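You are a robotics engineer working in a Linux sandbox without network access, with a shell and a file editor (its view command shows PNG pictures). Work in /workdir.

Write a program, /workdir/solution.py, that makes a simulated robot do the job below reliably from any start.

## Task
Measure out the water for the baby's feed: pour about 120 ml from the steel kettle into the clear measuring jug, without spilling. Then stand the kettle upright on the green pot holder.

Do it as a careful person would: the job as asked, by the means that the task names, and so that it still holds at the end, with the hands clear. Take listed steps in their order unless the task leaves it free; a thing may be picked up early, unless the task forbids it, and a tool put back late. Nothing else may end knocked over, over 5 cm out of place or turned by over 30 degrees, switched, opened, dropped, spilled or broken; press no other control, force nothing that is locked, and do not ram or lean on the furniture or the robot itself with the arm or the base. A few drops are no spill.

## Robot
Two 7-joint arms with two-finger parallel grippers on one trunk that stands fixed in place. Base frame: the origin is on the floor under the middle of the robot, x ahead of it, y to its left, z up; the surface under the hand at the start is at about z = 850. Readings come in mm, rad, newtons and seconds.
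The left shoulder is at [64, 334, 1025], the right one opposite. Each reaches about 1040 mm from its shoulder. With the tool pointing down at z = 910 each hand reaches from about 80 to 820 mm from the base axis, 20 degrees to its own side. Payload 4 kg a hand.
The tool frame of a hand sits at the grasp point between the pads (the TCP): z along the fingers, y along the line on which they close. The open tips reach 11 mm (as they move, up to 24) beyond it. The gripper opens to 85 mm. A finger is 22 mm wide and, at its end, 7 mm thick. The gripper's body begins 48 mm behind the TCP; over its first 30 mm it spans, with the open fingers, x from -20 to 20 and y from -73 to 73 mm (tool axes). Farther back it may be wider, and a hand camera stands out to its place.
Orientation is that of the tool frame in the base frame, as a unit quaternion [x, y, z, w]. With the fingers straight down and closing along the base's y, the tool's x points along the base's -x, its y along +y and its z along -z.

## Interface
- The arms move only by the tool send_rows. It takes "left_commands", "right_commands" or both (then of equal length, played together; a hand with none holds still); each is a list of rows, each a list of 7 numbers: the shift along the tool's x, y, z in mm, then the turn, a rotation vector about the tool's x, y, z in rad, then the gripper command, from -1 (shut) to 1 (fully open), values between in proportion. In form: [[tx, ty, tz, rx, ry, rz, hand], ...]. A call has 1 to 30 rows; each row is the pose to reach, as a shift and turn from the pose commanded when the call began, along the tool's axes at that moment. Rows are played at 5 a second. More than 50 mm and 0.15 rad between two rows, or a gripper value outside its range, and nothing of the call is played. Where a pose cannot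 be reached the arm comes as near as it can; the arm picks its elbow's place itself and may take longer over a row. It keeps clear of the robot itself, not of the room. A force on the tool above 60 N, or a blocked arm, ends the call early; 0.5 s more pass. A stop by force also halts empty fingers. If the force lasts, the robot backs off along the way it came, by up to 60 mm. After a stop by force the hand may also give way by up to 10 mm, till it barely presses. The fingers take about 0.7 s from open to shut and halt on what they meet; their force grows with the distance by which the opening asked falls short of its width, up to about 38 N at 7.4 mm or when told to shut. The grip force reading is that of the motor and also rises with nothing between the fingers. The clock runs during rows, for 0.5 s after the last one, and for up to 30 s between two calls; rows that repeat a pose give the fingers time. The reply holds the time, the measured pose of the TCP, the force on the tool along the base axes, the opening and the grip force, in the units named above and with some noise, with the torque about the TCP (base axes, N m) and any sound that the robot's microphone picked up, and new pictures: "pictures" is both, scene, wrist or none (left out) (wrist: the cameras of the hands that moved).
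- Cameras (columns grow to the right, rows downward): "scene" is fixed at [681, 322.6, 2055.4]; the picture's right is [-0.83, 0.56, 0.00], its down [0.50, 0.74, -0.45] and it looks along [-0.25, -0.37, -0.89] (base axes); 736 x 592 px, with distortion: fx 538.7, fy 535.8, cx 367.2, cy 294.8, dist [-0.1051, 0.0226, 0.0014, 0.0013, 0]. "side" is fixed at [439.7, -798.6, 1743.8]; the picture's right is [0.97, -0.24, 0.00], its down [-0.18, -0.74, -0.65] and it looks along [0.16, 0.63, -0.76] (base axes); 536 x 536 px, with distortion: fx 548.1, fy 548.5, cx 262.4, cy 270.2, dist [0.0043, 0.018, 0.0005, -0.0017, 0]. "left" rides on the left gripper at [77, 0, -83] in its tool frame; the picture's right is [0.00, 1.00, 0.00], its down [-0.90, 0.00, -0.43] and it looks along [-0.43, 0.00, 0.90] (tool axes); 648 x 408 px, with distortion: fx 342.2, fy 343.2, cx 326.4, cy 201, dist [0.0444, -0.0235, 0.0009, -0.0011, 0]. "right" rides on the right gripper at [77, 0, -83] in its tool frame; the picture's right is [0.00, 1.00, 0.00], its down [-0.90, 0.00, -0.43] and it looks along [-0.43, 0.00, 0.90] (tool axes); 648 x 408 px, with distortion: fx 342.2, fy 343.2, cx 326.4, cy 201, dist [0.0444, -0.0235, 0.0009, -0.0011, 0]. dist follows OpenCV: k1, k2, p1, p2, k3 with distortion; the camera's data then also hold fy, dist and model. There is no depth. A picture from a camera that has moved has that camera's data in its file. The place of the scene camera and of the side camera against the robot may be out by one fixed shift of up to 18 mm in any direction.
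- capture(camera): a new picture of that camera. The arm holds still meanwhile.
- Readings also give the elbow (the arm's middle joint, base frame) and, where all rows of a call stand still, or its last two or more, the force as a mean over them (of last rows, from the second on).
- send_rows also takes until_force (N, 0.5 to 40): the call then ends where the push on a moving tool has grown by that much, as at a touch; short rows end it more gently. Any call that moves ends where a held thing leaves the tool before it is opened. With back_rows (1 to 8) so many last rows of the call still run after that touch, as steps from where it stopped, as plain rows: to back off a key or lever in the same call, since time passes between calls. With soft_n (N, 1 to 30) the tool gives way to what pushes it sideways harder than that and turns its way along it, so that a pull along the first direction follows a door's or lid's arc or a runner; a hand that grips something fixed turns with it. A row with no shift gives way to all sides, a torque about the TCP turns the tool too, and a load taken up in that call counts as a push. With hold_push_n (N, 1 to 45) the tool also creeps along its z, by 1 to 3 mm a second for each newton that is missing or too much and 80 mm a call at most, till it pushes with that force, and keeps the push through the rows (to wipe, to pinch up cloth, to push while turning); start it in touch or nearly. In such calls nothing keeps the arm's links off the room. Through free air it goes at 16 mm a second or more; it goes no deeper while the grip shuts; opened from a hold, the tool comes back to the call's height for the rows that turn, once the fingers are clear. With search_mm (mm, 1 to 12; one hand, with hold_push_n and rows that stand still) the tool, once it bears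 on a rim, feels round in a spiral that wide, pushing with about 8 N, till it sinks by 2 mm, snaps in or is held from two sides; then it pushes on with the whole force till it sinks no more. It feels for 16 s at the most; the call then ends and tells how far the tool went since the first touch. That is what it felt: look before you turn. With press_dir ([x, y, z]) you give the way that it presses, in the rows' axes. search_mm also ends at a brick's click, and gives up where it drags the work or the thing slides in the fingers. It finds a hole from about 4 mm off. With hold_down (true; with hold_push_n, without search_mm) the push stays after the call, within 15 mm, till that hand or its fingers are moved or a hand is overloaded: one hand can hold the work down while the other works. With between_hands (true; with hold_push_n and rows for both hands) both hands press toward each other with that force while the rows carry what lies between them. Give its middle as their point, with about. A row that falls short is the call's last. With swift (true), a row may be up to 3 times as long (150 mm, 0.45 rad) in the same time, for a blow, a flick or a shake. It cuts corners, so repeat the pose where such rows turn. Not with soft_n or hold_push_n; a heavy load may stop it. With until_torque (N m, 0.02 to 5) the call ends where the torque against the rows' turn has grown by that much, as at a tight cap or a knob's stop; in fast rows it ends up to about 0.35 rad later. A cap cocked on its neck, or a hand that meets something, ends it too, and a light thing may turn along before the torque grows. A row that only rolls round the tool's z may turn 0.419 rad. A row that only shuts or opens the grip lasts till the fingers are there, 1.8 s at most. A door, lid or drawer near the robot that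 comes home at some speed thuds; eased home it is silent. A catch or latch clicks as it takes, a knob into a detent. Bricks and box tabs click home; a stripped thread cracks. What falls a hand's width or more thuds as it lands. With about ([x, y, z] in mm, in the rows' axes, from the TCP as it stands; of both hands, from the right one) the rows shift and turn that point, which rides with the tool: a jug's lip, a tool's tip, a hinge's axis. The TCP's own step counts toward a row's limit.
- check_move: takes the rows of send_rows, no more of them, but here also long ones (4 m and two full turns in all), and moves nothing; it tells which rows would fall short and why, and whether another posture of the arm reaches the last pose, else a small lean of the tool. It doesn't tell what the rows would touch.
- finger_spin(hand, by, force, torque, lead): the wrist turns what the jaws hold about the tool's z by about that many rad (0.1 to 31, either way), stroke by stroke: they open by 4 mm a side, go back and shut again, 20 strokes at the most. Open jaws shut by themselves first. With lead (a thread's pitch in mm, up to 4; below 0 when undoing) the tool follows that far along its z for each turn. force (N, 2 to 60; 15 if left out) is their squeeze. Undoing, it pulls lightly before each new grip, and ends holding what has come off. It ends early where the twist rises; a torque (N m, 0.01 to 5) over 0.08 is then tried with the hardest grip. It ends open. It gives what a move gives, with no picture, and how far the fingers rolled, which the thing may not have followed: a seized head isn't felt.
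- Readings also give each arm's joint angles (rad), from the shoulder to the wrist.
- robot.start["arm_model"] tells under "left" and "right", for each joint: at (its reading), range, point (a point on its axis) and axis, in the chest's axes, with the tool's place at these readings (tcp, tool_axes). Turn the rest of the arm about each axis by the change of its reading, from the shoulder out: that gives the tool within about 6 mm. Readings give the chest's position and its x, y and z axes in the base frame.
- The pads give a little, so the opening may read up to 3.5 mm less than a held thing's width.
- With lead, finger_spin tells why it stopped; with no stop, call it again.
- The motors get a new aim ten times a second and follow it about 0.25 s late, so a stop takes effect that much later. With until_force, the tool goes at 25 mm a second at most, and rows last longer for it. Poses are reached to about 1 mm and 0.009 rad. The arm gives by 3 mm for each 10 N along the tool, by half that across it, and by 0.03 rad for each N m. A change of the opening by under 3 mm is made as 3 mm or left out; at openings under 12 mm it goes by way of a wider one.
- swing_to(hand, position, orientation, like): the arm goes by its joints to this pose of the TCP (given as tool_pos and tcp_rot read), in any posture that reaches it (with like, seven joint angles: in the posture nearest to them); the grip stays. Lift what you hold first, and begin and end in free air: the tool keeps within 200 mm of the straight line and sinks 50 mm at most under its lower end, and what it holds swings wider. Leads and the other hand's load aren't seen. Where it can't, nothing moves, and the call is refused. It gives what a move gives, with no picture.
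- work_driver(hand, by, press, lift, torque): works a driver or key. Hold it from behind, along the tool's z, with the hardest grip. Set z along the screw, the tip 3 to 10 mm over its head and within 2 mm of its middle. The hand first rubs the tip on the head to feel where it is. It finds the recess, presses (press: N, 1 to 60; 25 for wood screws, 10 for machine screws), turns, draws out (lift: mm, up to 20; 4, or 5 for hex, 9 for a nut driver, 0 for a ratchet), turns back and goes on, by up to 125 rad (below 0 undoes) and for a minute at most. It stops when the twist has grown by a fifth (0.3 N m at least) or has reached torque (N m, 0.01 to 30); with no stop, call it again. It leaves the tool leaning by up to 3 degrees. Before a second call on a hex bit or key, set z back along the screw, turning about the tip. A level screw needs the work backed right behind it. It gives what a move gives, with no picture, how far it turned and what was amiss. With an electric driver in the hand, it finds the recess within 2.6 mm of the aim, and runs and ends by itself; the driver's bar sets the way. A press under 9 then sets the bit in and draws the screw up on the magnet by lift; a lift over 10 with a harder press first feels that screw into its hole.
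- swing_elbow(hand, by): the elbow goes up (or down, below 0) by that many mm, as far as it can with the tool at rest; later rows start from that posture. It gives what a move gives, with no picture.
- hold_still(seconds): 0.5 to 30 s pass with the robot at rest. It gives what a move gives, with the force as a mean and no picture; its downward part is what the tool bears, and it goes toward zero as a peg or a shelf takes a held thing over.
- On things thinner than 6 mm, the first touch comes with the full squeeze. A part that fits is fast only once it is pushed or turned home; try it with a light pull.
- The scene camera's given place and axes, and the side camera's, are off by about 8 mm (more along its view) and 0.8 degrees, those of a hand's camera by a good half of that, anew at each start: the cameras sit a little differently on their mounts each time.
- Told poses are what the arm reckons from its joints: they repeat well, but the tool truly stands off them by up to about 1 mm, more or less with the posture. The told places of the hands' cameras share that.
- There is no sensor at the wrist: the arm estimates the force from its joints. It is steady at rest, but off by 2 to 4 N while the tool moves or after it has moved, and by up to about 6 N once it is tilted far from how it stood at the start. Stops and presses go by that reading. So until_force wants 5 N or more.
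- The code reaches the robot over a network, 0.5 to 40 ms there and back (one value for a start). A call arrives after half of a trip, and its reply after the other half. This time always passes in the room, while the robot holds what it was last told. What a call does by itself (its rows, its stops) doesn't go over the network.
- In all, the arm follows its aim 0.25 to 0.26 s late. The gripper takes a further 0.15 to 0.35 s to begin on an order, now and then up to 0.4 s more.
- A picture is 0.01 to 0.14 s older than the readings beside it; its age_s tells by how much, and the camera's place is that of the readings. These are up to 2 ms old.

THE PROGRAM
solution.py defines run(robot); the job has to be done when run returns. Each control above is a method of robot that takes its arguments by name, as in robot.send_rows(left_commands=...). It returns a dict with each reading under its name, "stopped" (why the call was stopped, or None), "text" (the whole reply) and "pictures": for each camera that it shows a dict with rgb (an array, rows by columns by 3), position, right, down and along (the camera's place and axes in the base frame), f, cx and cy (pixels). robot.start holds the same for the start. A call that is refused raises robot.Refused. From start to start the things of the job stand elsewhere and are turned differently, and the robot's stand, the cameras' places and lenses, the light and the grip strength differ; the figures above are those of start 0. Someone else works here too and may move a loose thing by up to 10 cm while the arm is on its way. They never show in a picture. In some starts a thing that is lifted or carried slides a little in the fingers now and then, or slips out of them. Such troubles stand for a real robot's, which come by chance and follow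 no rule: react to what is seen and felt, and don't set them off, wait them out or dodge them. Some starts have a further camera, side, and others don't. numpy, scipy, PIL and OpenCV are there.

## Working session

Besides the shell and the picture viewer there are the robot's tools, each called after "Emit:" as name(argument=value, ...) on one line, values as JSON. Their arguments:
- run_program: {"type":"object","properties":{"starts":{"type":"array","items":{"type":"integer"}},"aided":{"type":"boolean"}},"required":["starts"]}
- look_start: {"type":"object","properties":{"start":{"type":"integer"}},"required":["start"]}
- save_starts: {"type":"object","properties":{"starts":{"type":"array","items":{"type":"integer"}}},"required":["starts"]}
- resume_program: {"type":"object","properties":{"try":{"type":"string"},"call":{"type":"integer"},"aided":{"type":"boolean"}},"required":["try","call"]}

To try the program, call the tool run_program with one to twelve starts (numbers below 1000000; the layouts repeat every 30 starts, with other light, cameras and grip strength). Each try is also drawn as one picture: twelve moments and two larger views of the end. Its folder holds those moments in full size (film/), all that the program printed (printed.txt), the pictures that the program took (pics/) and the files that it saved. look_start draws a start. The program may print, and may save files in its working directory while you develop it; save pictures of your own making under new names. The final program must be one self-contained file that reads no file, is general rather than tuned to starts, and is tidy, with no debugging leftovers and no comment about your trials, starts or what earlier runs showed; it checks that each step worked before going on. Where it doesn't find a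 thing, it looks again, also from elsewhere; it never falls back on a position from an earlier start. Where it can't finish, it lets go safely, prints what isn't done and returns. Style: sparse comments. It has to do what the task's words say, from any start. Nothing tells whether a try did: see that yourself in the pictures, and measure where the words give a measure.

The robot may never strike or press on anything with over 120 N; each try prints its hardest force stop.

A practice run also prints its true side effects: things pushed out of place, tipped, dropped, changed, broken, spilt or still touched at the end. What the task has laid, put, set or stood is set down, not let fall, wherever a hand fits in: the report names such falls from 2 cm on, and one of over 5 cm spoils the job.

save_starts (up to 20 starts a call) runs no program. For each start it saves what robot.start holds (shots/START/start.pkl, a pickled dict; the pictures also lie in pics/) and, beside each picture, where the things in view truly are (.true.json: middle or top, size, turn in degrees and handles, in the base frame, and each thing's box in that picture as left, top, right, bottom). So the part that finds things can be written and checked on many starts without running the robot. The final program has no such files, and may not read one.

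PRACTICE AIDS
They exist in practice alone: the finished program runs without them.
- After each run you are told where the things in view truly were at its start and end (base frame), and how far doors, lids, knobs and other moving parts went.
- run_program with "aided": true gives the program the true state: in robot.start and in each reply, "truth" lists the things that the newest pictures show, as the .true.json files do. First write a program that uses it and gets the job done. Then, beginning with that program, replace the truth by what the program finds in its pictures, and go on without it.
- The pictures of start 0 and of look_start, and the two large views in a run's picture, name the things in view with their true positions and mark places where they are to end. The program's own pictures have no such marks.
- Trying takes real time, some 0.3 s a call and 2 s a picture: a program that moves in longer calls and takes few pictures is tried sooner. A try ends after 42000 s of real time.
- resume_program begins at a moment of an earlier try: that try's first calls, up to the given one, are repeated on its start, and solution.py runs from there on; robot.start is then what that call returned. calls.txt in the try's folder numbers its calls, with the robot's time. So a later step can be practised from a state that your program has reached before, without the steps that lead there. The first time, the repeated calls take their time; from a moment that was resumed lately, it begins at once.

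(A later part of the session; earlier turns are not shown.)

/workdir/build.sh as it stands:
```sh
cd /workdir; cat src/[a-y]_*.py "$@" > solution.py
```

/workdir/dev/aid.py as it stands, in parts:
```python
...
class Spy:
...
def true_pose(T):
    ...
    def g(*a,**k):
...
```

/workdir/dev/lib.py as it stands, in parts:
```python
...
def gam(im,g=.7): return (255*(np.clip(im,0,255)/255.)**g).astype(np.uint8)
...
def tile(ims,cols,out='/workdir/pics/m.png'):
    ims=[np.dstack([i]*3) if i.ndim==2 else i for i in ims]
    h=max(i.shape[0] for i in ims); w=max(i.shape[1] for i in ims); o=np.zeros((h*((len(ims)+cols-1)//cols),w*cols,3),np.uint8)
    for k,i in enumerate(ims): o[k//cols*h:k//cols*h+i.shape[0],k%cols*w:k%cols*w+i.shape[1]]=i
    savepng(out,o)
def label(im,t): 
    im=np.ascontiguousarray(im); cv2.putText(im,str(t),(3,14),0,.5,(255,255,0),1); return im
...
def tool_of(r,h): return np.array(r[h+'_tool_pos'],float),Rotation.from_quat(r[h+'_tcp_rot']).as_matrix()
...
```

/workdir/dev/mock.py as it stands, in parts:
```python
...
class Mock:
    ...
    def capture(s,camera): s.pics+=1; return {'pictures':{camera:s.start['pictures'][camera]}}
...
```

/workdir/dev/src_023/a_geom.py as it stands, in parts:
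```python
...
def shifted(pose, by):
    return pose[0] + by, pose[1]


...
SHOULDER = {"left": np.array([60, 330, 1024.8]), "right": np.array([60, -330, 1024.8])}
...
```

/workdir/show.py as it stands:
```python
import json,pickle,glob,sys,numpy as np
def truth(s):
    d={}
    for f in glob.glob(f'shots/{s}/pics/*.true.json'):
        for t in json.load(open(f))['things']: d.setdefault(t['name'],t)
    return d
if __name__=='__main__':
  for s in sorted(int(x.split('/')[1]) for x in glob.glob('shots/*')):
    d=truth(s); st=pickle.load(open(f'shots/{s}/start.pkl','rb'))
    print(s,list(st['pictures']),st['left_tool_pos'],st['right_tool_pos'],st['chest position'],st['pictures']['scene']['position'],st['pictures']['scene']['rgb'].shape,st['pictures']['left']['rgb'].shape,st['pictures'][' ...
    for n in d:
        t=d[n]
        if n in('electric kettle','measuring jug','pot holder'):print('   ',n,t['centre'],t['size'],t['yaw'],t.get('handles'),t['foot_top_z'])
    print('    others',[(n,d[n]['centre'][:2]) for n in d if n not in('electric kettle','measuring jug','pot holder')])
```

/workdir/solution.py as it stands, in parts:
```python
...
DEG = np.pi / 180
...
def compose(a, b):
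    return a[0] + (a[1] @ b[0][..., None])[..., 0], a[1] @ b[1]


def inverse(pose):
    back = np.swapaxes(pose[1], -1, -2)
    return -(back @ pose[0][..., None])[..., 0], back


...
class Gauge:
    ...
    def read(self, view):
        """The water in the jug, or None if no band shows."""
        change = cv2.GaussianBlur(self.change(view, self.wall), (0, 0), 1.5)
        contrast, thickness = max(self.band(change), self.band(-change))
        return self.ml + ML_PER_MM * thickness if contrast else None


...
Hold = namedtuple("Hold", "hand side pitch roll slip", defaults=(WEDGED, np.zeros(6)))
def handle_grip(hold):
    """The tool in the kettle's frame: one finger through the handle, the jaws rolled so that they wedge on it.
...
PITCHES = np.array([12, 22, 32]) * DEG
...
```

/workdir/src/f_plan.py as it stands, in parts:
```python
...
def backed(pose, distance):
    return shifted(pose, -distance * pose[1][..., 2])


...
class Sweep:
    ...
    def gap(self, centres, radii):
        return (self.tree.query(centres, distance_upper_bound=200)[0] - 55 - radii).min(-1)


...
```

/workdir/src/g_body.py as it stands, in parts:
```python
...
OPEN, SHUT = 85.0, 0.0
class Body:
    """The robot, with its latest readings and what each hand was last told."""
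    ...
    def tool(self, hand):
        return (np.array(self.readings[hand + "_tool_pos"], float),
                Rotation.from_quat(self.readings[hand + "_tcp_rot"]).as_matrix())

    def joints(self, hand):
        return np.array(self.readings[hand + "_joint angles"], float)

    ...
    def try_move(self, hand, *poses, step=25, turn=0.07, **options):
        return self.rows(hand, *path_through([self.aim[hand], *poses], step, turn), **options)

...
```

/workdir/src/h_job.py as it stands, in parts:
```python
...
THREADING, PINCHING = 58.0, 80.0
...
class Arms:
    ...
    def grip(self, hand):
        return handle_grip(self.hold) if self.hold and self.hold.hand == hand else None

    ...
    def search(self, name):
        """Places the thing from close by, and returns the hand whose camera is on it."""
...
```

```bash
cd /workdir; cat > dev/probe325.py <<'E'


import pickle
np.set_printoptions(precision=2, suppress=True, linewidth=170)
def run(robot):
    b=Body.__new__(Body); b.robot=robot; b.readings=dict(robot.start); b.aim={h:b.tool(h) for h in SHOULDER}
    b.opening=dict(left=OPEN,right=SHUT); h='right'; L=[]
    def rep(t,pic=True):
        r=b.readings
        print(t,r['clock'],r.get('stopped'),'\n   ',np.array(r[h+'_tool_pos']),'F',r[h+'_wrist_force'],'M',r[h+'_moment'],'gap',b.gap(h),'q',b.joints(h))
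        if pic:
            T={}
            for c in ('scene','side'):
                T.update({x['name']:x for x in robot.capture(camera=c)['truth']})
            print('    ',{k:v for k,v in T['electric kettle'].items() if k in('centre','yaw','tilt','foot_top_z','handles')}); L.append((t,dict(r,pictures=0),T))
    rep('start')
    for i in range(4):
        b.try_move(h,shifted(b.aim[h],-50*Z),step=2,until_force=7); rep('touch',i==3)
        if i==0: print(b.readings['text'])
    b.grip(h,THREADING); rep('opened')
    b.try_move(h,backed(b.aim[h],75),step=15); rep('backed')
    pickle.dump(L,open('probe.pkl','wb'))
E
sh build.sh dev/probe325.py
```

```text
(no output)
```

Emit:
resume_program(try="027_start325", call=373, aided=true)

```text
start 325: the program ran to its end; ended at 593 s after 14 calls; force stops 0; side effects: kettle is still touched; picture: runs/028_start325/film.png
truly, at the start (base frame, mm): electric kettle middle [952.0, -193.0, 946.0], turned -121.0 degrees; measuring jug middle [564.0, -21.0, 922.0], turned -12.0 degrees; pot holder middle [612.0, 476.0, 856.0], turned -65.0 degrees; kitchen scale tare button middle [345.0, -684.0, 869.0], slid to -0.0 (shut 0.0, open 2.0); kitchen scale middle [400.0, -770.0, 859.0], turned 180.0 degrees
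truly, at the end (base frame, mm): electric kettle middle [593.0, -173.0, 955.0], turned -137.0 degrees; measuring jug middle [564.0, -21.0, 922.0], turned -12.0 degrees; pot holder middle [612.0, 476.0, 856.0], turned -65.0 degrees; kettle switch middle [544.0, -227.0, 1052.0], turned to 0.0 degrees (shut 0.0, open 12.0); kettle lid middle [622.0, -154.0, 1041.0], turned to -0.0 degrees (shut 0.0, open 80.0); baby bottle middle [801.0, 73.0, 896.0], turned -115.0 degrees; baby bottle hood middle [871.0, 28.0, 884.0], turned -70.0 degrees; teal teat ring middle [871.0, 28.0, 877.0], turned -70.0 degrees
truly, parts that move: kitchen scale tare button slides from 0 (shut) to 2 (open) mm: -0 at the start, -0 to -0 on the way, -0 at the end; kettle lid turns from 0 (shut) to 80 (open) degrees: -0 at the start, -0 to -0 on the way, -0 at the end; kettle switch turns from 0 (shut) to 12 (open) degrees: 0 at the start, 0 to 0 on the way, 0 at the end
eft_tcp_rot: [0.878, 0.398, 0.244, -0.109]
left_wrist_force: [-2.0, -0.6, -1.5]
left_moment: [0.21, -0.48, -0.04]
left_finger_gap: 85.3
left_grip_force: 0.1
left_joint angles: [-0.833, -0.201, 0.016, 1.702, 0.002, 1.1, -0.002]
left_elbow: [-0.0, 272.3, 1437.0]
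right_tool_pos: [586.5, -274.0, 1004.0]
right_tcp_rot: [0.658, -0.369, 0.646, 0.119]
right_wrist_force: [-4.2, -2.9, -8.3]
right_moment: [-0.69, -0.07, 1.05]
right_finger_gap: 35.7
right_grip_force: 9.7
right_joint angles: [0.382, 0.785, -0.469, 2.063, -1.365, -1.691, 0.068]
right_elbow: [336.1, -225.0, 1325.0]
right joints allow a turn about the tool's z of: [3.142, -2.967]
chest position: [0.2, 0.1, 1024.7]
chest axes: [[1.0, 0.0, -0.0001], [0.0, 1.0, 0.0], [0.0001, 0.0, 1.0]]
stopped in row 6 (right hand): the force on the tool changed by as much as was asked; the commanded pose now lies on the row's line, as far along as the tool got
touch 586.5 stopped in row 4 (right hand): the force on the tool changed by as much as was asked; the commanded pose now lies on the row's line, as far along as the tool got 
    [ 586.4 -274.1 1003.6] F [-4.0, -1.7, -7.0] M [-0.42, -0.06, 0.99] gap 35.7 q [ 0.39  0.79 -0.46  2.06 -1.37 -1.7   0.06]
touch 587.7 stopped in row 3 (right hand): the force on the tool changed by as much as was asked; the commanded pose now lies on the row's line, as far along as the tool got 
    [ 586.5 -274.1 1003.2] F [-4.1, -1.6, -6.7] M [-0.35, 0.16, 1.07] gap 35.7 q [ 0.39  0.79 -0.46  2.06 -1.37 -1.69  0.06]
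touch 588.9 stopped in row 4 (right hand): the force on the tool changed by as much as was asked; the commanded pose now lies on the row's line, as far along as the tool got 
    [ 586.7 -274.6 1003.3] F [-4.0, -2.1, -7.6] M [-0.53, 0.11, 0.96] gap 35.3 q [ 0.39  0.79 -0.46  2.05 -1.38 -1.69  0.07]
     {'centre': [653.0, -217.0, 969.0], 'yaw': -160.0, 'tilt': 20, 'foot_top_z': [842.0, 1096.0], 'handles': [[564.0, -252.0, 985.0]]}
opened 590.6 None 
    [ 586.3 -274.8 1002. ] F [-6.0, -4.8, -5.4] M [-0.38, 0.14, 1.08] gap 58.0 q [ 0.39  0.79 -0.46  2.06 -1.38 -1.68  0.05]
     {'centre': [651.0, -217.0, 947.0], 'yaw': -132.0, 'tilt': 0, 'foot_top_z': [850.0, 1044.0], 'handles': [[586.0, -289.0, 956.0]]}
backed 592.5 None 
    [ 529.5 -226.8 1013.4] F [-3.2, -3.2, -10.7] M [-0.82, 0.34, 0.77] gap 60.1 q [ 0.58  0.75 -0.46  2.07 -1.56 -1.74  0.02]
     {'centre': [593.0, -173.0, 955.0], 'yaw': -137.0, 'tilt': 5, 'foot_top_z': [847.0, 1063.0], 'handles': [[524.0, -239.0, 970.0]]}
```

```bash
cd /workdir; export OMP_NUM_THREADS=1; cp final_027.py solution.py; ls runs/028_start325/pics; python - <<'E'
exec(open('dev/lib.py').read())
L=pickle.load(open('runs/028_start325/probe.pkl','rb'))
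for t,r,T in L:
    k=true_pose(T); tool=tool_of(r,'right'); g=compose(inverse(k),tool)
    print(t,'gap',r['right_finger_gap'],'tool',tool[0],'kettle',k[0],Rotation.from_matrix(k[1]).as_euler('ZYX')/DEG,'F',r['right_wrist_force'],r['right_moment'])
    print('   tool in kettle',g[0],'z',g[1][:,2],'y',g[1][:,1], 'tool z world',tool[1][:,2],'y',tool[1][:,1])
    for side in(1,-1):
      for pitch in PITCHES[:1]:
        roll=np.interp(r['right_finger_gap'], (21.2, 21.6, 27.4, 40), (5, 8, 22, 42)) * DEG
        def f(x):
            h=handle_grip(Hold('right',side,pitch,roll,x)); return np.r_[h[0]-g[0],Rotation.from_matrix(h[1].T@g[1]).as_rotvec()*100]
        s=least_squares(f,np.zeros(6)).x
        if np.abs(s[3:]).max()<1.2: print('   ',side,pitch/DEG,roll/DEG,s[:3],s[3:]/DEG)
d='runs/028_start325/pics/'
import os
F=sorted(f for f in os.listdir(d) if f.endswith('png'))
ims=[]
for f in F:
    im=cv2.imread(d+f)[...,::-1]
    if 'scene' in f: im=im[340:540,280:500]
    elif 'side' in f: im=im[20:220,170:390]
    else: continue
    ims.append(label(cv2.resize(gam(im),None,fx=1.8,fy=1.8,interpolation=cv2.INTER_CUBIC),f))
tile(ims,4)
E
```

```text
415_scene.json
415_scene.png
416_side.json
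416_side.png
421_scene.json
421_scene.png
422_side.json
422_side.png
424_scene.json
424_scene.png
425_side.json
425_side.png
427_scene.json
427_scene.png
428_side.json
428_side.png
start gap 37.6 tool [ 586.6 -274.7 1013.1] kettle [ 649.21 -183.02  878.17] [-160.01   -8.97  -19.83] F [-7.9, -1.9, 0.8] [-0.04, 0.31, 1.2]
   tool in kettle [110.11  20.48 134.12] z [-0.52  0.82  0.23] y [ 0.77  0.57 -0.28] tool z world [ 0.76 -0.63 -0.14] y [-0.64 -0.7  -0.33]
    1 12.0 38.19047619047619 [-15.89  20.48  29.12] [29.23  0.14 31.2 ]
touch gap 35.3 tool [ 586.7 -274.6 1003.3] kettle [ 660.11 -181.34  875.08] [-160.41   -5.09  -18.88] F [-4.0, -2.1, -7.6] [-0.53, 0.11, 0.96]
   tool in kettle [111.42  21.4  132.87] z [-0.51  0.84  0.19] y [ 0.81  0.54 -0.23] tool z world [ 0.76 -0.64 -0.14] y [-0.65 -0.69 -0.32]
    1 12.0 34.53968253968254 [-14.58  21.4   27.87] [26.32 -1.13 30.72]
opened gap 58.0 tool [ 586.3 -274.8 1002. ] kettle [ 668.58 -197.62  850.03] [-132.2    -0.4    -0.06] F [-6.0, -4.8, -5.4] [-0.38, 0.14, 1.08]
   tool in kettle [113.5   -9.27 151.18] z [-0.04  0.99 -0.15] y [ 0.94 -0.01 -0.34] tool z world [ 0.76 -0.64 -0.15] y [-0.64 -0.69 -0.34]
    1 12.0 42.0 [-12.5   -9.27  46.18] [3.93 0.59 5.12]
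backed gap 60.1 tool [ 529.5 -226.8 1013.4] kettle [ 604.01 -155.18  856.68] [-136.84   -4.18   -3.39] F [-3.2, -3.2, -10.7] [-0.82, 0.34, 0.77]
   tool in kettle [114.48  -7.54 148.59] z [-0.13  0.99 -0.08] y [ 0.92  0.09 -0.39] tool z world [ 0.76 -0.64 -0.15] y [-0.64 -0.69 -0.33]
    1 12.0 42.0 [-11.52  -7.54  43.59] [8.37 2.59 9.29]
```

View /workdir/pics/m.png

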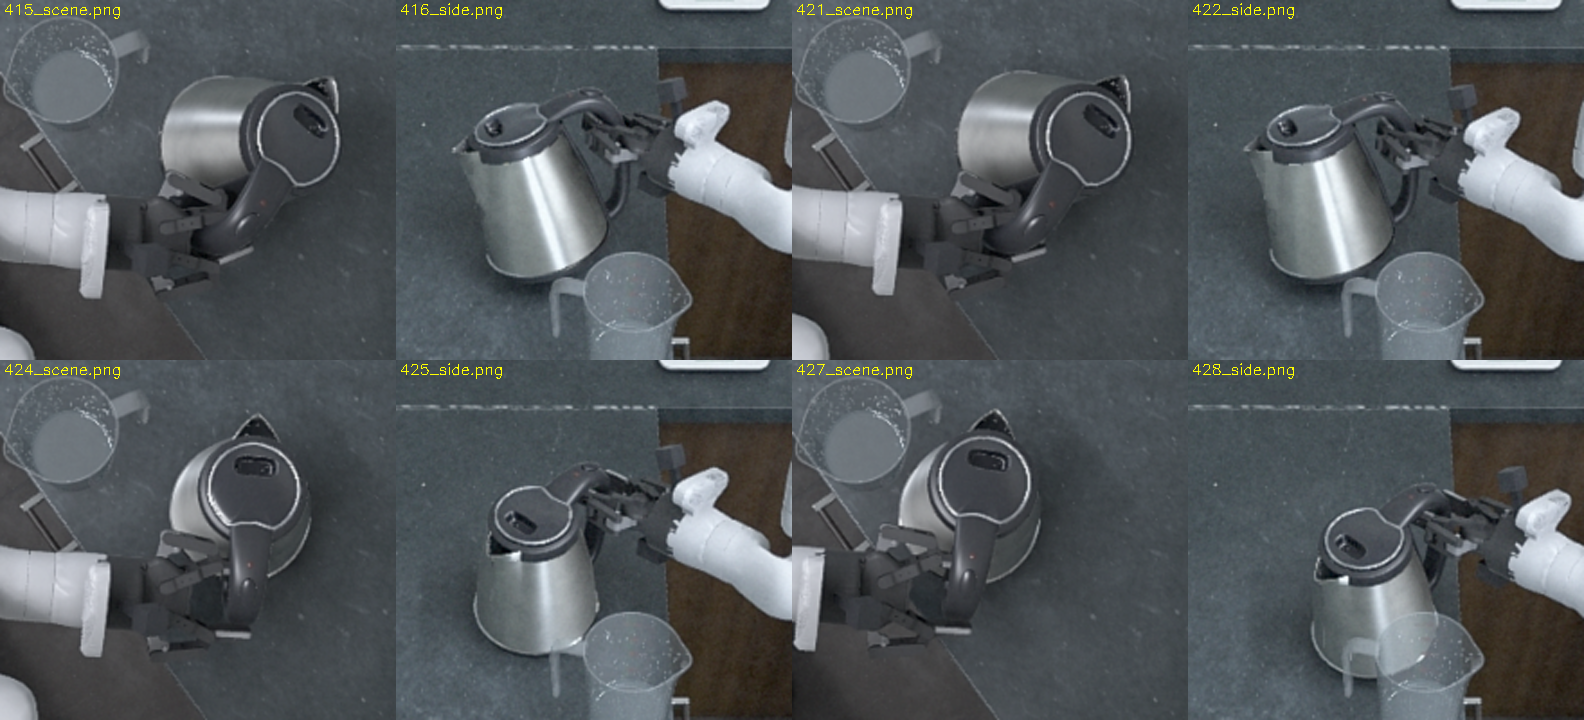

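```bash
cd /workdir; export OMP_NUM_THREADS=1; python - <<'E'
exec(open('dev/lib.py').read())
d='runs/027_start325/pics/'
ims=[]
for n in ('088_side','108_side','227_side','353_side','376_side'):
    im=cv2.imread(d+n+'.png')[...,::-1][0:260,190:450]
    ims.append(label(cv2.resize(gam(im),None,fx=1.3,fy=1.3,interpolation=cv2.INTER_CUBIC),n))
for n in ('087_scene','107_scene','226_scene','352_scene','375_scene'):
    im=cv2.imread(d+n+'.png')[...,::-1][300:560,260:520]
    ims.append(label(cv2.resize(gam(im),None,fx=1.3,fy=1.3,interpolation=cv2.INTER_CUBIC),n))
for n in ('086_left','106_left','225_left','360_left','372_left'):
    im=cv2.imread(d+n+'.png')[...,::-1]
    ims.append(label(cv2.resize(gam(im),None,fx=.52,fy=.52,interpolation=cv2.INTER_AREA),n))
tile(ims,5)
E
sed -n 87,130p runs/027_start325/calls.txt | paste - - - -; for d in runs/027_*; do echo $d $(wc -l < $d/calls.txt) $(grep -c hold_still $d/calls.txt); done
```

```text
87 184.1 s send_rows	88 184.1 s capture	89 185.4 s send_rows	90 187.4 s hold_still
91 187.4 s capture	92 187.4 s capture	93 187.5 s capture	94 190.6 s send_rows
95 193.6 s hold_still	96 195.1 s send_rows	97 197.1 s hold_still	98 197.1 s capture
99 197.1 s capture	100 197.2 s capture	101 200.0 s send_rows	102 203.0 s hold_still
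103 204.3 s send_rows	104 206.3 s hold_still	105 206.3 s capture	106 206.3 s capture
107 206.4 s capture	108 209.5 s send_rows	109 212.5 s hold_still	110 213.9 s send_rows
111 215.9 s hold_still	112 215.9 s capture	113 216.0 s capture	114 216.0 s capture
115 219.3 s send_rows	116 222.3 s hold_still	117 223.6 s send_rows	118 225.6 s hold_still
119 225.6 s capture	120 225.7 s capture	121 225.7 s capture	122 229.0 s send_rows
123 232.0 s hold_still	124 233.1 s send_rows	125 235.1 s hold_still	126 235.1 s capture
127 235.1 s capture	128 235.1 s capture	129 238.1 s send_rows	130 241.1 s hold_still
runs/027_start302 260 20
runs/027_start303 245 19
runs/027_start305 203 16
runs/027_start308 296 24
runs/027_start310 244 17
runs/027_start311 246 23
runs/027_start312 225 18
runs/027_start316 221 20
runs/027_start325 515 84
runs/027_start326 202 16
runs/027_start327 247 21
runs/027_start328 261 17
```

View /workdir/pics/m.png

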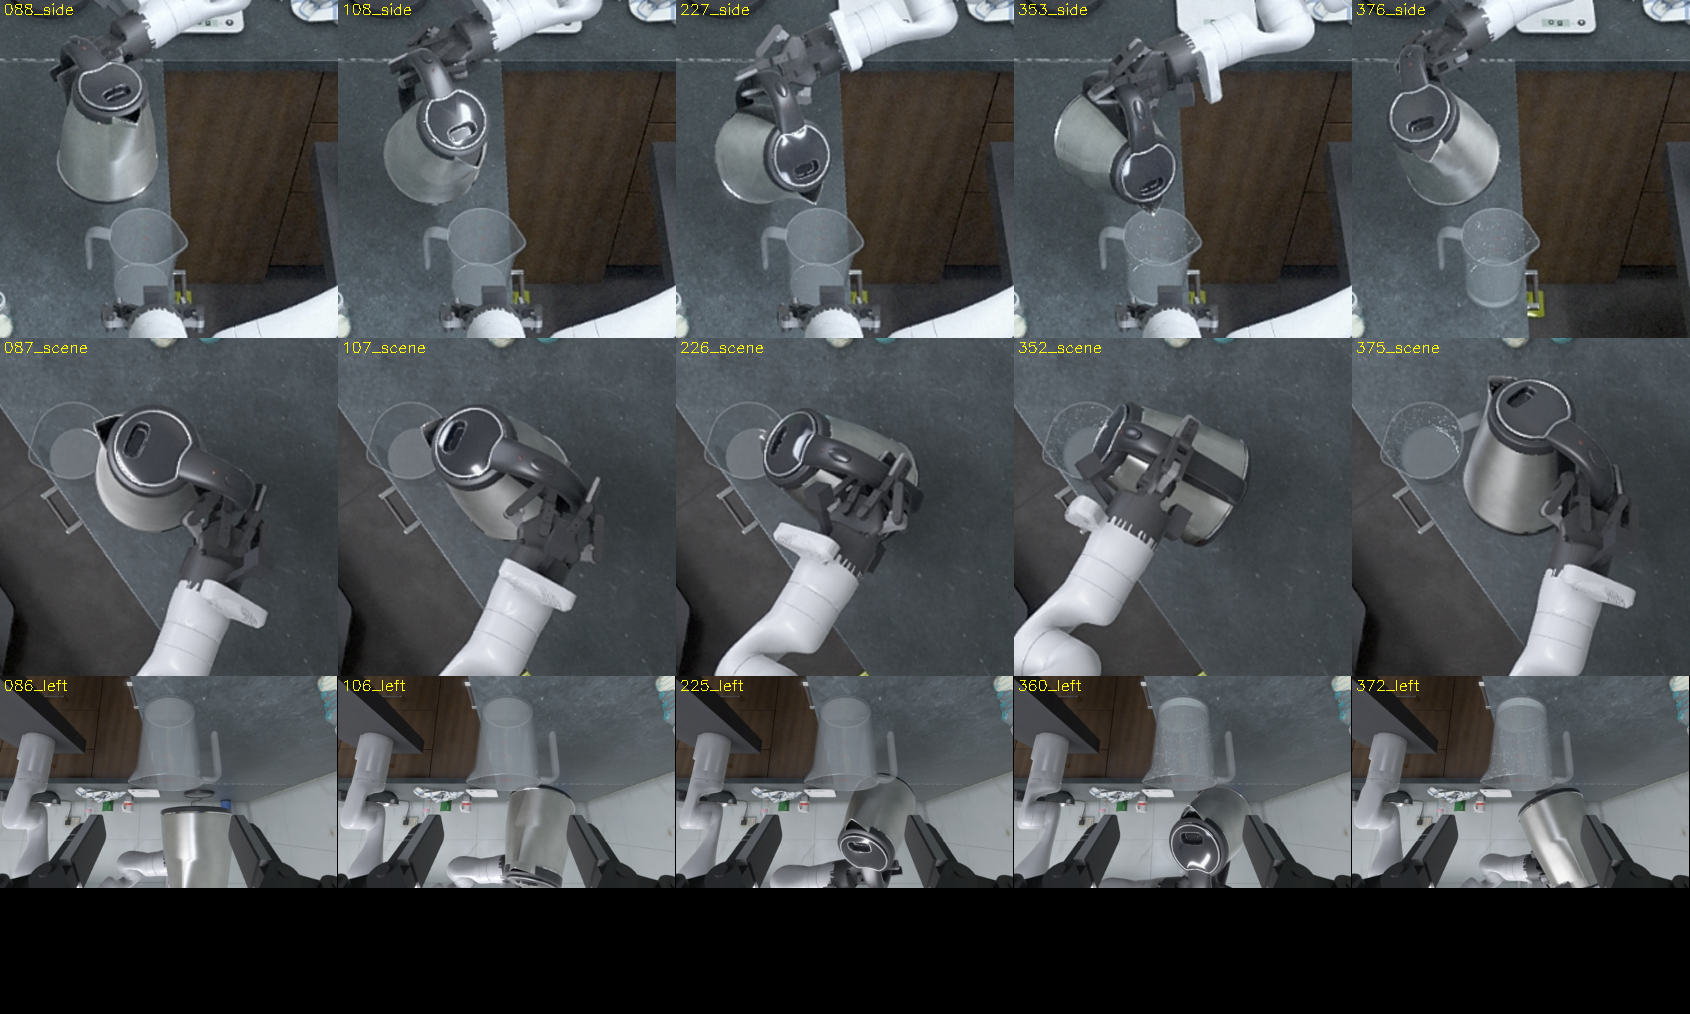

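```bash
cd /workdir; sh build.sh dev/aid.py; cat src/d_level*
```

```text
# ---------------------------------------------------------------- measuring the water

ML_PER_MM = 6.9


def jug_as_seen(view, place):
    """The jug's pose near this place as the view has it, which takes up the camera's small errors, and its match."""
    frame = standing(place)[1]

    def score(feet, blur):
        return OUTLINES["jug"].match(view, (feet, np.broadcast_to(frame, (len(feet), 3, 3))), blur)

    guesses = standing([place, find(view, "jug", place, 120)[0]])[0]
    feet = (guesses[:, None] + list(product(np.arange(-12.0, 13, 2), repeat=3))).reshape(-1, 3)
    feet = feet[np.argsort(-score(feet, 1.4))[:10]]
    foot, match = max((climb(lambda f: score(f, 0.9), foot, np.ones(3), 3) for foot in feet), key=lambda fit: fit[1])
    return (foot, frame), match


class Gauge:
    """Reads the water in the jug from a camera at rest: what is added shows as a band on the near wall."""

    def __init__(self, before, jug, ml):
        self.before, self.ml = before, ml
        self.pose, self.match = jug_as_seen(before, jug)
        self.found = self.match > 0.3 and np.linalg.norm(self.pose[0] - standing(jug)[0]) < 11
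        floor = self.pose[0] + JUG_FLOOR * Z
        self.depths = np.arange(-9, 36, 0.25)
        depth = self.depths[:, None, None] + ml / ML_PER_MM
        around = heading(bearing(before.eye - floor) + np.linspace(-42, 42, 43) * DEG)
        self.wall = floor + (46.5 + 0.07 * depth) * around + depth * Z
        self.floor = floor + plane(*[np.arange(-40.0, 41)] * 2, -COUNTER)

    def jug_in_place(self, view):
        """Whether the jug's outline, or else the water that hides part of it, shows where it should."""
        match = OUTLINES["jug"].match(view, (self.pose[0][None], self.pose[1][None]), 0.9)[0]
        return match > 0.35 * self.match or (self.read(view) or 0) > self.ml + 40

    def dazzled(self, counter):
        """Whether it is much lighter behind the band than at these points of the counter, or the jug's floor glints."""
        view = self.before
        pixels = view.project(counter)
        usual = view.sample(view.light, pixels)[view.covers(pixels)]
        wall = view.sample(view.light, view.project(self.wall))
        behind, floor = wall[np.abs(self.depths - 9) < 9], wall[np.abs(self.depths) < 4]
        glare = np.percentile(behind, 85) - np.percentile(usual, 25) if len(usual) else 0.0
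        return glare > 0.8 or np.percentile(floor, 70, axis=1).max() - np.percentile(behind, 70) > 0.45

    def change(self, view, points):
        now, then = (v.sample(v.light, v.project(points)) for v in (view, self.before))
        return now - then

    def speckle(self, view):
        """How much the jug's floor has changed in fine detail, as it does with the first drops."""
        change = self.change(view, self.floor)
        fine = cv2.GaussianBlur(change, (0, 0), 0.9) - cv2.GaussianBlur(change, (0, 0), 4)
        return np.percentile(np.abs(fine[apart(self.floor, self.pose[0]) < 39]), 97)

    def edge(self, slope, row):
        rows = slice(row - 5, row + 6)
        return np.average(self.depths[rows], weights=np.maximum(slope[rows], 1e-6) ** 2)

    def band(self, change):
        """The (contrast, thickness) of the widest plateau with sharp edges all along the wall."""
        step = np.roll(change, -6, 0) - np.roll(change, 6, 0)
        profile = np.median(change, 1)
        rise, fall = np.percentile(step, 30, axis=1), np.percentile(-step, 30, axis=1)
        slope = np.gradient(profile)
        bottom = np.where(np.abs(self.depths + 1) < 5, rise, -1).argmax()
        bottom += slope[bottom - 4:bottom + 5].argmax() - 4
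        for top in range(len(profile) - 13, bottom + 6, -1):
            if slope[top] == slope[top - 6:top + 7].min():
                lowest = profile[min(bottom + 5, top - 4):top - 3].min() - profile[top + 6:top + 12].mean()
                contrast = min(rise[bottom], fall[top], 1.5 * lowest)
                if contrast > max(0.05, 0.25 * rise[bottom]):
                    return contrast, self.edge(-slope, top) - self.edge(slope, bottom)
        return 0.0, 0.0

    def read(self, view):
        """The water in the jug, or None if no band shows."""
        change = cv2.GaussianBlur(self.change(view, self.wall), (0, 0), 1.5)
        contrast, thickness = max(self.band(change), self.band(-change))
        return self.ml + ML_PER_MM * thickness if contrast else None
```

Emit:
run_program(starts=[325], aided=true)

```text
start 325: the program ran to its end; ended at 659 s after 401 calls; force stops 0; side effects: none; picture: runs/029_start325/film.png
truly, at the start (base frame, mm): electric kettle middle [952.0, -193.0, 946.0], turned -121.0 degrees; measuring jug middle [564.0, -21.0, 922.0], turned -12.0 degrees; pot holder middle [612.0, 476.0, 856.0], turned -65.0 degrees; kitchen scale tare button middle [345.0, -684.0, 869.0], slid to -0.0 (shut 0.0, open 2.0); kitchen scale middle [400.0, -770.0, 859.0], turned 180.0 degrees
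truly, at the end (base frame, mm): electric kettle middle [620.0, 452.0, 957.0], turned -46.0 degrees; measuring jug middle [564.0, -21.0, 922.0], turned -12.0 degrees; pot holder middle [614.0, 474.0, 856.0], turned -64.0 degrees; kitchen scale tare button middle [345.0, -684.0, 869.0], slid to -0.0 (shut 0.0, open 2.0); kettle lid middle [600.0, 473.0, 1045.0], turned to -0.0 degrees (shut 0.0, open 80.0); kitchen scale middle [400.0, -770.0, 859.0], turned 180.0 degrees; tea towel middle [119.0, -792.0, 869.0], its own corners [[84.0, -684.0, 851.0], [16.0, -801.0, 851.0], [277.0, -794.0, 851.0], [177.0, -764.0, 873.0]], 20% lying open; timer dial middle [260.0, -950.0, 898.0], turned to 0.0 degrees (shut 0.0, open 355.0); kettle switch middle [673.0, 395.0, 1050.0], turned to 0.0 degrees (shut 0.0, open 12.0)
truly, parts that move: kitchen scale tare button slides from 0 (shut) to 2 (open) mm: -0 at the start, -0 to -0 on the way, -0 at the end; timer dial turns from 0 (shut) to 355 (open) degrees: 0 at the start, 0 to 0 on the way, 0 at the end; kettle lid turns from 0 (shut) to 80 (open) degrees: -0 at the start, -0 to -0 on the way, -0 at the end; kettle switch turns from 0 (shut) to 12 (open) degrees: 0 at the start, 0 to 0 on the way, 0 at the end
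The jug holds about 115 ml.
```

```bash
cd /workdir; cp final_027.py solution.py; grep -v "find\|travel\|> search" runs/029_start325/notes.txt | grep -v "READ -1" | sed 's/ [0-9.]*s$//' | cut -c1-150
```

```text
0.0 #0 > orient
68.4 #26   correction 3 [ 9.5  3.9 -3.3] [-0.1  0.5 -0.2]
68.4 #26   correction 3 [-5.4 -2.3 13.8] [-0.1  0.1  0.4]
68.4 #28 > take_kettle
68.4 #28   plan_grasp 0 99.0
68.4 #28 > tow_kettle
68.4 #28   plan_tow 732 7.1
102.1 #30 > reach right
117.4 #39   shut 21.2 21.7
122.7 #39 MOVED electric kettle [953.0, -193.0, 946.0] -121.0 [841.0, -370.0, 946.0] -120.0 send_rows
132.5 #46 > take_kettle
132.5 #46   plan_grasp 24 5.5
147.6 #49 > reach right
160.6 #58   shut 27.5 21.8
166.0 #62   track* tilt 14.9 gap 44.7 slip [0 2 7 5 2 0] | true rot [ 0 -1 -1] lip [ 3 -1 -4] foot [ 4 -3 -3]
166.0 #62 > pour
186.4 #71   as seen 0.74 [ 1.  2. -2.] jug [550. -21.] -12 err [ 0. -3. -0.]
186.4 #71   dazzled False
186.4 #73   track* tilt 0.0 gap 41.6 slip [ 0  8 17  4  1 -1] | true rot [-1 0 -1] lip [ 1 0 -1] foot [ 3 -4 0]
186.4 #73 > seek_flow left
195.2 #76   speckle 0.008
195.2 #76   speckle 0.008
195.2 #78   track  tilt 20.0 gap 41.6 slip [ 0  8 17  4  1 -1] | true rot [-1 0 -1] lip [2 0 0] foot [ 3 -3 1]
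198.2 #80   speckle 0.008
198.2 #82   track  tilt 24.0 gap 41.6 slip [ 0  8 17  4  1 -1] | true rot [-1 0 -1] lip [1 1 2] foot [ 1 -3 1]
201.4 #84   speckle 0.008
201.4 #86   track  tilt 28.0 gap 41.2 slip [ 0  8 17  4  1 -1] | true rot [-1 0 -1] lip [2 1 2] foot [ 1 -2 2]
204.4 #88   speckle 0.008
204.4 #90   track* tilt 31.8 gap 39.9 slip [ 0  7 18  4 -1 -1] | true rot [ 0 0 -1] lip [1 1 1] foot [ 2 -1 2]
207.2 #92   speckle 0.015
207.2 #92 > sip left
210.5 #97   track  tilt 23.7 gap 38.0 slip [ 0  7 18  4 -1 -1] | true rot [ 0 -1 -1] lip [ 2 1 -1] foot [3 1 0]
220.3 #104   track  tilt 25.6 gap 37.6 slip [ 0  7 18  4 -1 -1] | true rot [ 0 -1 -1] lip [ 2 2 -2] foot [3 1 0]
230.8 #111   track  tilt 27.5 gap 36.8 slip [ 0  7 18  4 -1 -1] | true rot [ 1 0 -2] lip [ 2 2 -1] foot [3 3 0]
241.0 #118   track  tilt 28.7 gap 35.3 slip [ 0  7 18  4 -1 -1] | true rot [ 1 -1 -2] lip [ 3 2 -4] foot [ 5 3 -1]
251.1 #125   track  tilt 30.6 gap 34.0 slip [ 0  7 18  4 -1 -1] | true rot [ 1 -1 -1] lip [ 3 1 -4] foot [ 5 3 -2]
260.7 #132   track  tilt 32.4 gap 32.8 slip [ 0  7 18  4 -1 -1] | true rot [ 2 0 -1] lip [ 3 -1 -3] foot [ 3 3 -2]
270.7 #139   track  tilt 34.3 gap 31.3 slip [ 0  7 18  4 -1 -1] | true rot [ 2 0 -1] lip [ 3 -2 -3] foot [ 3 4 -3]
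280.7 #146   track  tilt 36.2 gap 30.0 slip [ 0  7 18  4 -1 -1] | true rot [ 2 1 -1] lip [ 3 -1 -1] foot [ 1 3 -3]
290.2 #153   track  tilt 38.1 gap 28.8 slip [ 0  7 18  4 -1 -1] | true rot [ 3 1 -1] lip [ 2 -2 2] foot [ 0 5 -2]
299.8 #160   track* tilt 39.9 gap 27.5 slip [ 0  8 23  1 -1 -1] | true rot [-1 0 -1] lip [1 1 0] foot [ 1 -1 0]
309.4 #167   track  tilt 39.7 gap 26.5 slip [ 0  8 23  1 -1 -1] | true rot [ 1 0 -1] lip [1 3 1] foot [0 3 0]
318.6 #174   track  tilt 41.6 gap 25.6 slip [ 0  8 23  1 -1 -1] | true rot [ 1 0 -1] lip [ 2 2 -1] foot [ 2 2 -1]
327.9 #181   track  tilt 42.3 gap 23.9 slip [ 0  8 23  1 -1 -1] | true rot [ 1 0 -1] lip [2 0 0] foot [ 1 3 -1]
337.1 #188   track  tilt 44.1 gap 21.6 slip [ 0  8 23  1 -1 -1] | true rot [ 2 1 -1] lip [1 1 1] foot [-1 5 -3]
347.0 #195   track  tilt 46.0 gap 21.6 slip [ 0  8 23  1 -1 -1] | true rot [-1 1 -2] lip [1 2 2] foot [-1 -2 -3]
356.7 #202   track  tilt 47.9 gap 21.6 slip [ 0  8 23  1 -1 -1] | true rot [-1 1 -3] lip [1 4 1] foot [ 0 -1 -3]
366.9 #209   track* tilt 49.8 gap 21.6 slip [ 0 12 28  2  0  1] | true rot [ 0 0 -1] lip [1 0 1] foot [ 1 -1 1]
376.6 #216   track* tilt 49.9 gap 22.5 slip [ 0 15 30  4 -1  2] | true rot [-1 0 -1] lip [1 2 1] foot [ 1 -2 2]
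386.2 #223   track* tilt 52.1 gap 23.5 slip [ 0 18 29  6 -3  4] | true rot [ 0 0 -1] lip [1 0 2] foot [ 0 -2 2]
396.0 #230   track  tilt 51.6 gap 23.9 slip [ 0 18 29  6 -3  4] | true rot [-1 1 -2] lip [-2 3 5] foot [-4 -2 1]
405.7 #237   track  tilt 53.4 gap 23.9 slip [ 0 18 29  6 -3  4] | true rot [-1 1 -2] lip [-3 3 6] foot [-4 -1 1]
415.5 #244   track  tilt 55.3 gap 23.9 slip [ 0 18 29  6 -3  4] | true rot [-1 1 -2] lip [-3 4 6] foot [-4 -1 1]
424.9 #251   track* tilt 57.2 gap 23.9 slip [ 0 19 30  7 -4  5] | true rot [ 0 0 -1] lip [0 0 2] foot [ 0 -2 2]
434.9 #258   track  tilt 57.6 gap 23.9 slip [ 0 19 30  7 -4  5] | true rot [-1 0 -1] lip [0 1 3] foot [-1 -3 2]
444.4 #265   track  tilt 59.5 gap 23.9 slip [ 0 19 30  7 -4  5] | true rot [-1 0 -1] lip [0 1 3] foot [ 0 -2 2]
454.4 #272   track  tilt 61.4 gap 23.9 slip [ 0 19 30  7 -4  5] | true rot [-1 0 -1] lip [0 1 3] foot [ 0 -2 2]
464.4 #279   track* tilt 62.3 gap 23.5 slip [ 0 22 33 11 -4  6] | true rot [ 0 0 -1] lip [1 0 2] foot [ 1 -2 3]
475.1 #286   track  tilt 62.1 gap 23.5 slip [ 0 22 33 11 -4  6] | true rot [ 0 0 -1] lip [0 1 2] foot [ 0 -1 3]
485.1 #293   track  tilt 64.0 gap 23.9 slip [ 0 22 33 11 -4  6] | true rot [ 0 1 -1] lip [-3 3 5] foot [-3 0 1]
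495.3 #298   READ 40 ml at 65.8
495.3 #300   track  tilt 65.8 gap 23.9 slip [ 0 22 33 11 -4  6] | true rot [-1 1 -1] lip [-3 3 4] foot [-4 -1 1]
504.7 #305   READ 46 ml at 67.2
504.7 #307   track* tilt 67.2 gap 22.9 slip [ 0 24 33  9 -5  5] | true rot [-1 0 -1] lip [0 0 2] foot [ 0 -5 3]
514.5 #312   READ 88 ml at 67.8
514.5 #314   track  tilt 67.8 gap 23.1 slip [ 0 24 33  9 -5  5] | true rot [-1 0 -1] lip [0 1 2] foot [ 0 -4 3]
523.5 #319   READ 117 ml at 68.4
525.5 #321   READ 115 ml at 68.4
539.6 #330   READ 116 ml at 0.2
541.6 #332   READ 115 ml at 0.2
541.6 #332 > put_aside
561.8 #342 > land 0
561.8 #344   track* tilt -0.0 gap 45.1 slip [ 0 21 33 13 -3  0] | true rot [ 0 -1 0] lip [ 2 -4 1] foot [ 6 -4 3]
566.0 #347   track  tilt -0.0 gap 45.6 slip [ 0 21 33 13 -3  0] | true rot [ 0 -1 0] lip [ 2 -5 0] foot [ 6 -5 2]
571.8 #348 STOP send_rows stopped in row 19 (right hand): the force on the tool changed by as much as was asked; the commanded pose now lies on the ro
571.8 #349   released; tool z 1194.1 982.3
582.3 #355 > take_kettle
582.3 #355   plan_grasp 24 1.8
602.0 #361 > reach left
614.2 #370   shut 27.5 22.1
619.8 #374   track* tilt 4.2 gap 31.9 slip [ 0 -2  7  2  1  0] | true rot [-1 -1 -2] lip [1 0 0] foot [ 4 -4 1]
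619.8 #374 > put_on_holder
619.8 #376   track  tilt 1.6 gap 31.9 slip [ 0 -2  7  2  1  0] | true rot [-1 -1 -2] lip [1 0 0] foot [ 4 -4 1]
629.1 #382 > land 12.0
629.1 #384   track* tilt 6.3 gap 35.9 slip [ 0  2 10  4  0  0] | true rot [ 0 0 -2] lip [2 3 3] foot [1 0 2]
632.1 #387   track  tilt -0.0 gap 35.9 slip [ 0  2 10  4  0  0] | true rot [ 0 0 -2] lip [2 3 2] foot [2 0 2]
637.8 #390 STOP send_rows stopped in row 17 (left hand): the force on the tool changed by as much as was asked; the commanded pose now lies on the row
637.8 #391   released; tool z 974.1 1193.6
658.8 #401 calls 402 cpu 163
```

```bash
cd /workdir; export OMP_NUM_THREADS=1; python - <<'E'
import glob,re
for f in sorted(glob.glob('runs/02[3-9]_*/notes.txt')):
    L=open(f).read().split('\n'); sp=[]; out=[]; rel=[]; mx=[0,0,0]; slip=None
    for l in L:
        if '> seek_flow' in l: sp=[]
        m=re.search(r'speckle ([\d.]+)',l)
        if m: sp.append(int(float(m[1])*1000))
        if '> sip' in l: out.append(f'grain {sp[0]} last {sp[-4:]}')
        m=re.search(r'READ (-?\d+) ml at ([\d.]+)',l)
        if m and out and float(m[2])>5 and sum(':' in o for o in out)<4: out.append(f'{m[1]}:{float(m[2]):.0f}')
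        m=re.search(r'slip \[([^\]]*)\]',l)
        if m:
            slip=list(map(int,m[1].split()))
            if len(slip)==6: mx=[min(mx[0],slip[1]),max(mx[1],slip[1]),max(mx[2],slip[2])]
        m=re.search(r'tool z ([\d.]+) ([\d.]+)',l)
        if m: rel.append(int(min(float(m[1]),float(m[2]))))
    print(f.split('/')[1][1:],' '.join(out),'| slip',mx,'rel',rel)
E
```

```text
24_start108 grain 9 last [16, 15, 14, 17] -1:37 -1:39 -1:40 -1:42 | slip [-1, 6, 7] rel [959, 962]
24_start109 grain 29 last [28, 30, 29, 54] -1:60 -1:62 41:64 72:65 | slip [-2, 10, 33] rel [980, 967]
24_start110 grain 22 last [20, 20, 20, 86] -1:66 41:68 52:67 78:68 | slip [0, 14, 17] rel [981]
24_start111 grain 21 last [21, 22, 20, 105] -1:65 31:66 69:68 102:69 | slip [-4, 1, 16] rel [977]
24_start113 grain 17 last [17, 16, 16, 78] -1:62 24:64 62:63 91:65 | slip [-1, 9, 22] rel [976, 964]
24_start114 grain 12 last [12, 11, 12, 78] -1:60 -1:61 31:63 62:65 | slip [-1, 5, 6] rel [967]
24_start90 grain 13 last [12, 13, 12, 95] -1:61 36:63 69:65 100:66 | slip [0, 7, 10] rel [972]
24_start91 grain 19 last [20, 21, 25, 37] -1:62 -1:62 -1:63 43:65 | slip [-1, 7, 12] rel [965, 962]
24_start94 grain 17 last [19, 22, 21, 62] -1:60 -1:62 -1:64 81:65 | slip [-3, 15, 12] rel [966]
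24_start96 grain 16 last [21, 22, 21, 107] -1:64 59:66 98:67 119:67 | slip [-4, 0, 12] rel [978]
24_start97 grain 8 last [10, 13, 13, 16] -1:36 -1:37 -1:39 -1:41 | slip [-5, 10, 7] rel [957, 961]
24_start99 grain 13 last [13, 14, 17, 24] -1:29 -1:31 -1:33 -1:35 | slip [0, 4, 5] rel [957, 964]
26_start1003 grain 23 last [23, 21, 22, 57] -1:61 -1:62 35:64 60:66 | slip [-2, 6, 1] rel [963]
26_start35122 grain 10 last [16, 16, 14, 16] -1:53 -1:55 -1:57 -1:59 | slip [0, 13, 9] rel [964, 969]
26_start400016 grain 12 last [11, 11, 12, 57] -1:65 18:67 41:68 93:69 | slip [-2, 2, 11] rel [969]
26_start48870 grain 23 last [22, 23, 22, 80] -1:63 35:65 61:67 88:68 | slip [-2, 8, 5] rel [969]
26_start600458 grain 15 last [15, 18, 16, 26] -1:43 -1:45 -1:47 -1:48 | slip [-4, 11, 16] rel [960, 963]
26_start700129 grain 27 last [27, 26, 28, 82] -1:63 35:65 -1:20 -1:24 grain 31 last [27, 30, 28, 68] | slip [0, 21, 11] rel [967, 969]
26_start77004 grain 10 last [10, 10, 11, 78] -1:60 23:62 55:64 78:65 | slip [-6, 3, 20] rel [981]
26_start950505 grain 15 last [15, 15, 15, 31] -1:65 -1:67 30:68 64:70 grain 15 last [17, 16, 17, 27] | slip [0, 6, 6] rel [968]
29_start325 grain 8 last [8, 8, 8, 15] -1:24 -1:26 -1:28 -1:29 | slip [-2, 24, 33] rel [982, 974]
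```

```bash
cd /workdir; sed -n '/^def find/,$p' src/c_find*; grep -n "GOOD_MATCH\|MIDDLE" src/c_find*; sed -n '/^class Outline/,/^def /p' src/c_find*
```

```text
def find(view, name, around, radius, height=0.0, allowed=None):
    """The best place (x, y, yaw) for the thing within this radius, and its match."""
    outline = OUTLINES[name]
    pixel = np.linalg.norm(view.eye - standing(around, 100)[0]) / view.focal[0]
    step = max(1.7 * pixel, outline.grain, 2)
    coarse = round(0.62 * step / pixel, 1)

    def score(places, blur):
        return np.concatenate([outline.match(view, standing(places[i:i + 1500], height), blur)
                               for i in range(0, len(places), 1500)])

    span = np.arange(-radius, radius + 1, step)
    offsets = plane(span, span).reshape(-1, 3) * [1, 1, 0]
    places = around + offsets[np.linalg.norm(offsets, axis=1) <= radius]
    places = places[np.any([view.covers(view.project(standing(places, h)[0])) for h in (0, 90, 180)], 0)]
    if allowed:
        places = places[allowed(places)]
    if not len(places):
        return np.asarray(around, float), 0.0
    scores = np.max([score(places + turn * Z, coarse) for turn in ((0, 0.5, 1) if outline.grain else (0,))], 0)
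    nudges = np.array(list(product((-0.6, 0, 0.6), (-0.6, 0, 0.6), range(48)))) * [step, step, 7.5 * DEG]
    places = (peaks(places, scores, 3 * step, 40)[:, None] + nudges).reshape(-1, 3)
    fits, steps = [], np.array([step / 3, step / 3, 0.04])
    for place in peaks(places, score(places, coarse), 2 * step, 5):
        for blur in (coarse, 0.9):
            turned = place + np.arange(0, 2 * np.pi, 0.06)[:, None] * Z
            place, match = climb(lambda p: score(p, blur), turned[score(turned, blur).argmax()], steps, 4)
        fits.append((place, match))
    return max(fits, key=lambda fit: fit[1])
76:GOOD_MATCH = {"kettle": 0.38, "jug": 0.4, "holder": 0.45}
77:MIDDLE = {"kettle": 150, "jug": 80, "holder": 8}
class Outline:
    """How a thing shows, in its own frame: z up from the middle of its foot, x towards its handle.

    Each line is (strokes, weight of a step, weight of a ridge, the side from which it can be seen).
    The flanks are those of a cone through two circles (radius, height).
    """

    def __init__(self, lines, cone, strong, image="light", grain=0.0):
        self.strokes = np.concatenate([line[0] for line in lines])
        self.step, self.ridge, side = (np.concatenate([[line[i]] * len(line[0]) for line in lines]) for i in (1, 2, 3))
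        self.middles = self.strokes.mean(1)
        self.normals = np.where((side == "wall")[:, None], unit(self.middles * [1, 1, 0]) + 0.15 * Z, Z)
        self.cone, self.strong, self.image, self.grain = cone, strong, image, grain

    def flanks(self, eye):
        (r0, z0), (r1, z1) = self.cone
        radius = r0 + (r1 - r0) * (eye[:, 2] - z0) / (z1 - z0)
        half = np.arccos(np.clip(radius / np.linalg.norm(eye[:, :2], axis=1), -1, 1))
        out = heading(bearing(eye)[:, None] + half[:, None] * [1, -1])[:, :, None, None]
        t = np.stack([spaced(3), spaced(3)[:, ::-1]])
        return ((r0 + t * (r1 - r0)) * out + (z0 + t * (z1 - z0)) * Z).reshape(len(eye), 6, 3, 3)

    def match(self, view, poses, blur):
        """How well the picture agrees with the thing at each of these poses, at most 1."""
        eye = ((view.eye - poses[0])[:, None] @ poses[1])[:, 0]
        facing = np.clip(8 * (unit(eye[:, None] - self.middles) * self.normals).sum(-1), 0, 1)
        strokes = placed(poses, self.strokes.reshape(-1, 3)).reshape(len(eye), -1, 3, 3)
        step, ridge, seen = view.contrast(strokes, blur, self.strong, self.image)
        weights = self.step + self.ridge
        total = (facing * (self.step * step + self.ridge * ridge)).sum(1)
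        possible = (facing * weights * (0.4 + 0.6 * seen)).sum(1)
        if self.cone:
            strokes = placed(poses, self.flanks(eye).reshape(len(eye), -1, 3)).reshape(len(eye), -1, 3, 3)
            step, _, seen = view.contrast(strokes, blur, self.strong, self.image)
            total += np.maximum(step, -0.5 * step).sum(1)
            possible += (0.4 + 0.6 * seen).sum(1)
        return total / np.maximum(possible, 0.4 * weights.sum())


JUG_FLOOR = 4.5
GOOD_MATCH = {"kettle": 0.38, "jug": 0.4, "holder": 0.45}
MIDDLE = {"kettle": 150, "jug": 80, "holder": 8}
OUTLINES = {
    "kettle": Outline([
        (arc(47, 185, 29, 331, 12), 0, 1.5, "top"),
        (polyline([(41.5, -22.5, 185), (37.5, -8, 185), (37.5, 8, 185), (41.5, 22.5, 185)]), 0, 1.5, "top"),
        (polyline([(-57, 27, 178), (-82, 0, 178), (-57, -27, 178)]), 0, 1, "top"),
        (polyline([(-13, 21, 185), (-13, -21, 185), (-32, -21, 185), (-32, 21, 185), (-13, 21, 185)]), 0.5, 0, "top"),
        (arc(85.5, 12, 14, 346, 12), 1, 0, "wall"),
        (arc(58.5, 163.5, 337, 207, 4), 1, 0, "wall"), (arc(58.5, 163.5, 153, 23, 4), 1, 0, "wall"),
        (polyline([(84, -18.5, 14), (61, -21, 163)], 3), 1, 0, "wall"),
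        (polyline([(61, 21, 163), (84, 18.5, 14)], 3), 1, 0, "wall")], ((84, 15), (60, 160)), 0.3),
    "jug": Outline([
        (arc(59, 145, 0, 140, 6), 0, 1, "top"), (arc(59, 145, 220, 360, 6), 0, 1, "top"),
        (arc(59, 145, 140, 220, 6, 11.5), 0, 1, "top"),
        (arc(48.5, 5.5, 0, 360, 10), 0.7, 0, "top"), (arc(45.5, JUG_FLOOR, 0, 360, 10), 0, 0.5, "top"),
        (polyline([(62, -12, 137), (90, -12, 135)]), 1, 0, "top"),
        (polyline([(90, 12, 135), (62, 12, 137)]), 1, 0, "top")], ((47, 10), (57, 135)), 0.05),
    "holder": Outline([
        (polyline([(-70, -91, 8), (70, -91, 8)], 4) @ rot_z(turn).T, 1, 0, "top")
        for turn in np.arange(4) * np.pi / 2], None, 0.08, "green", 14)}


def peaks(points, scores, spacing, count):
```

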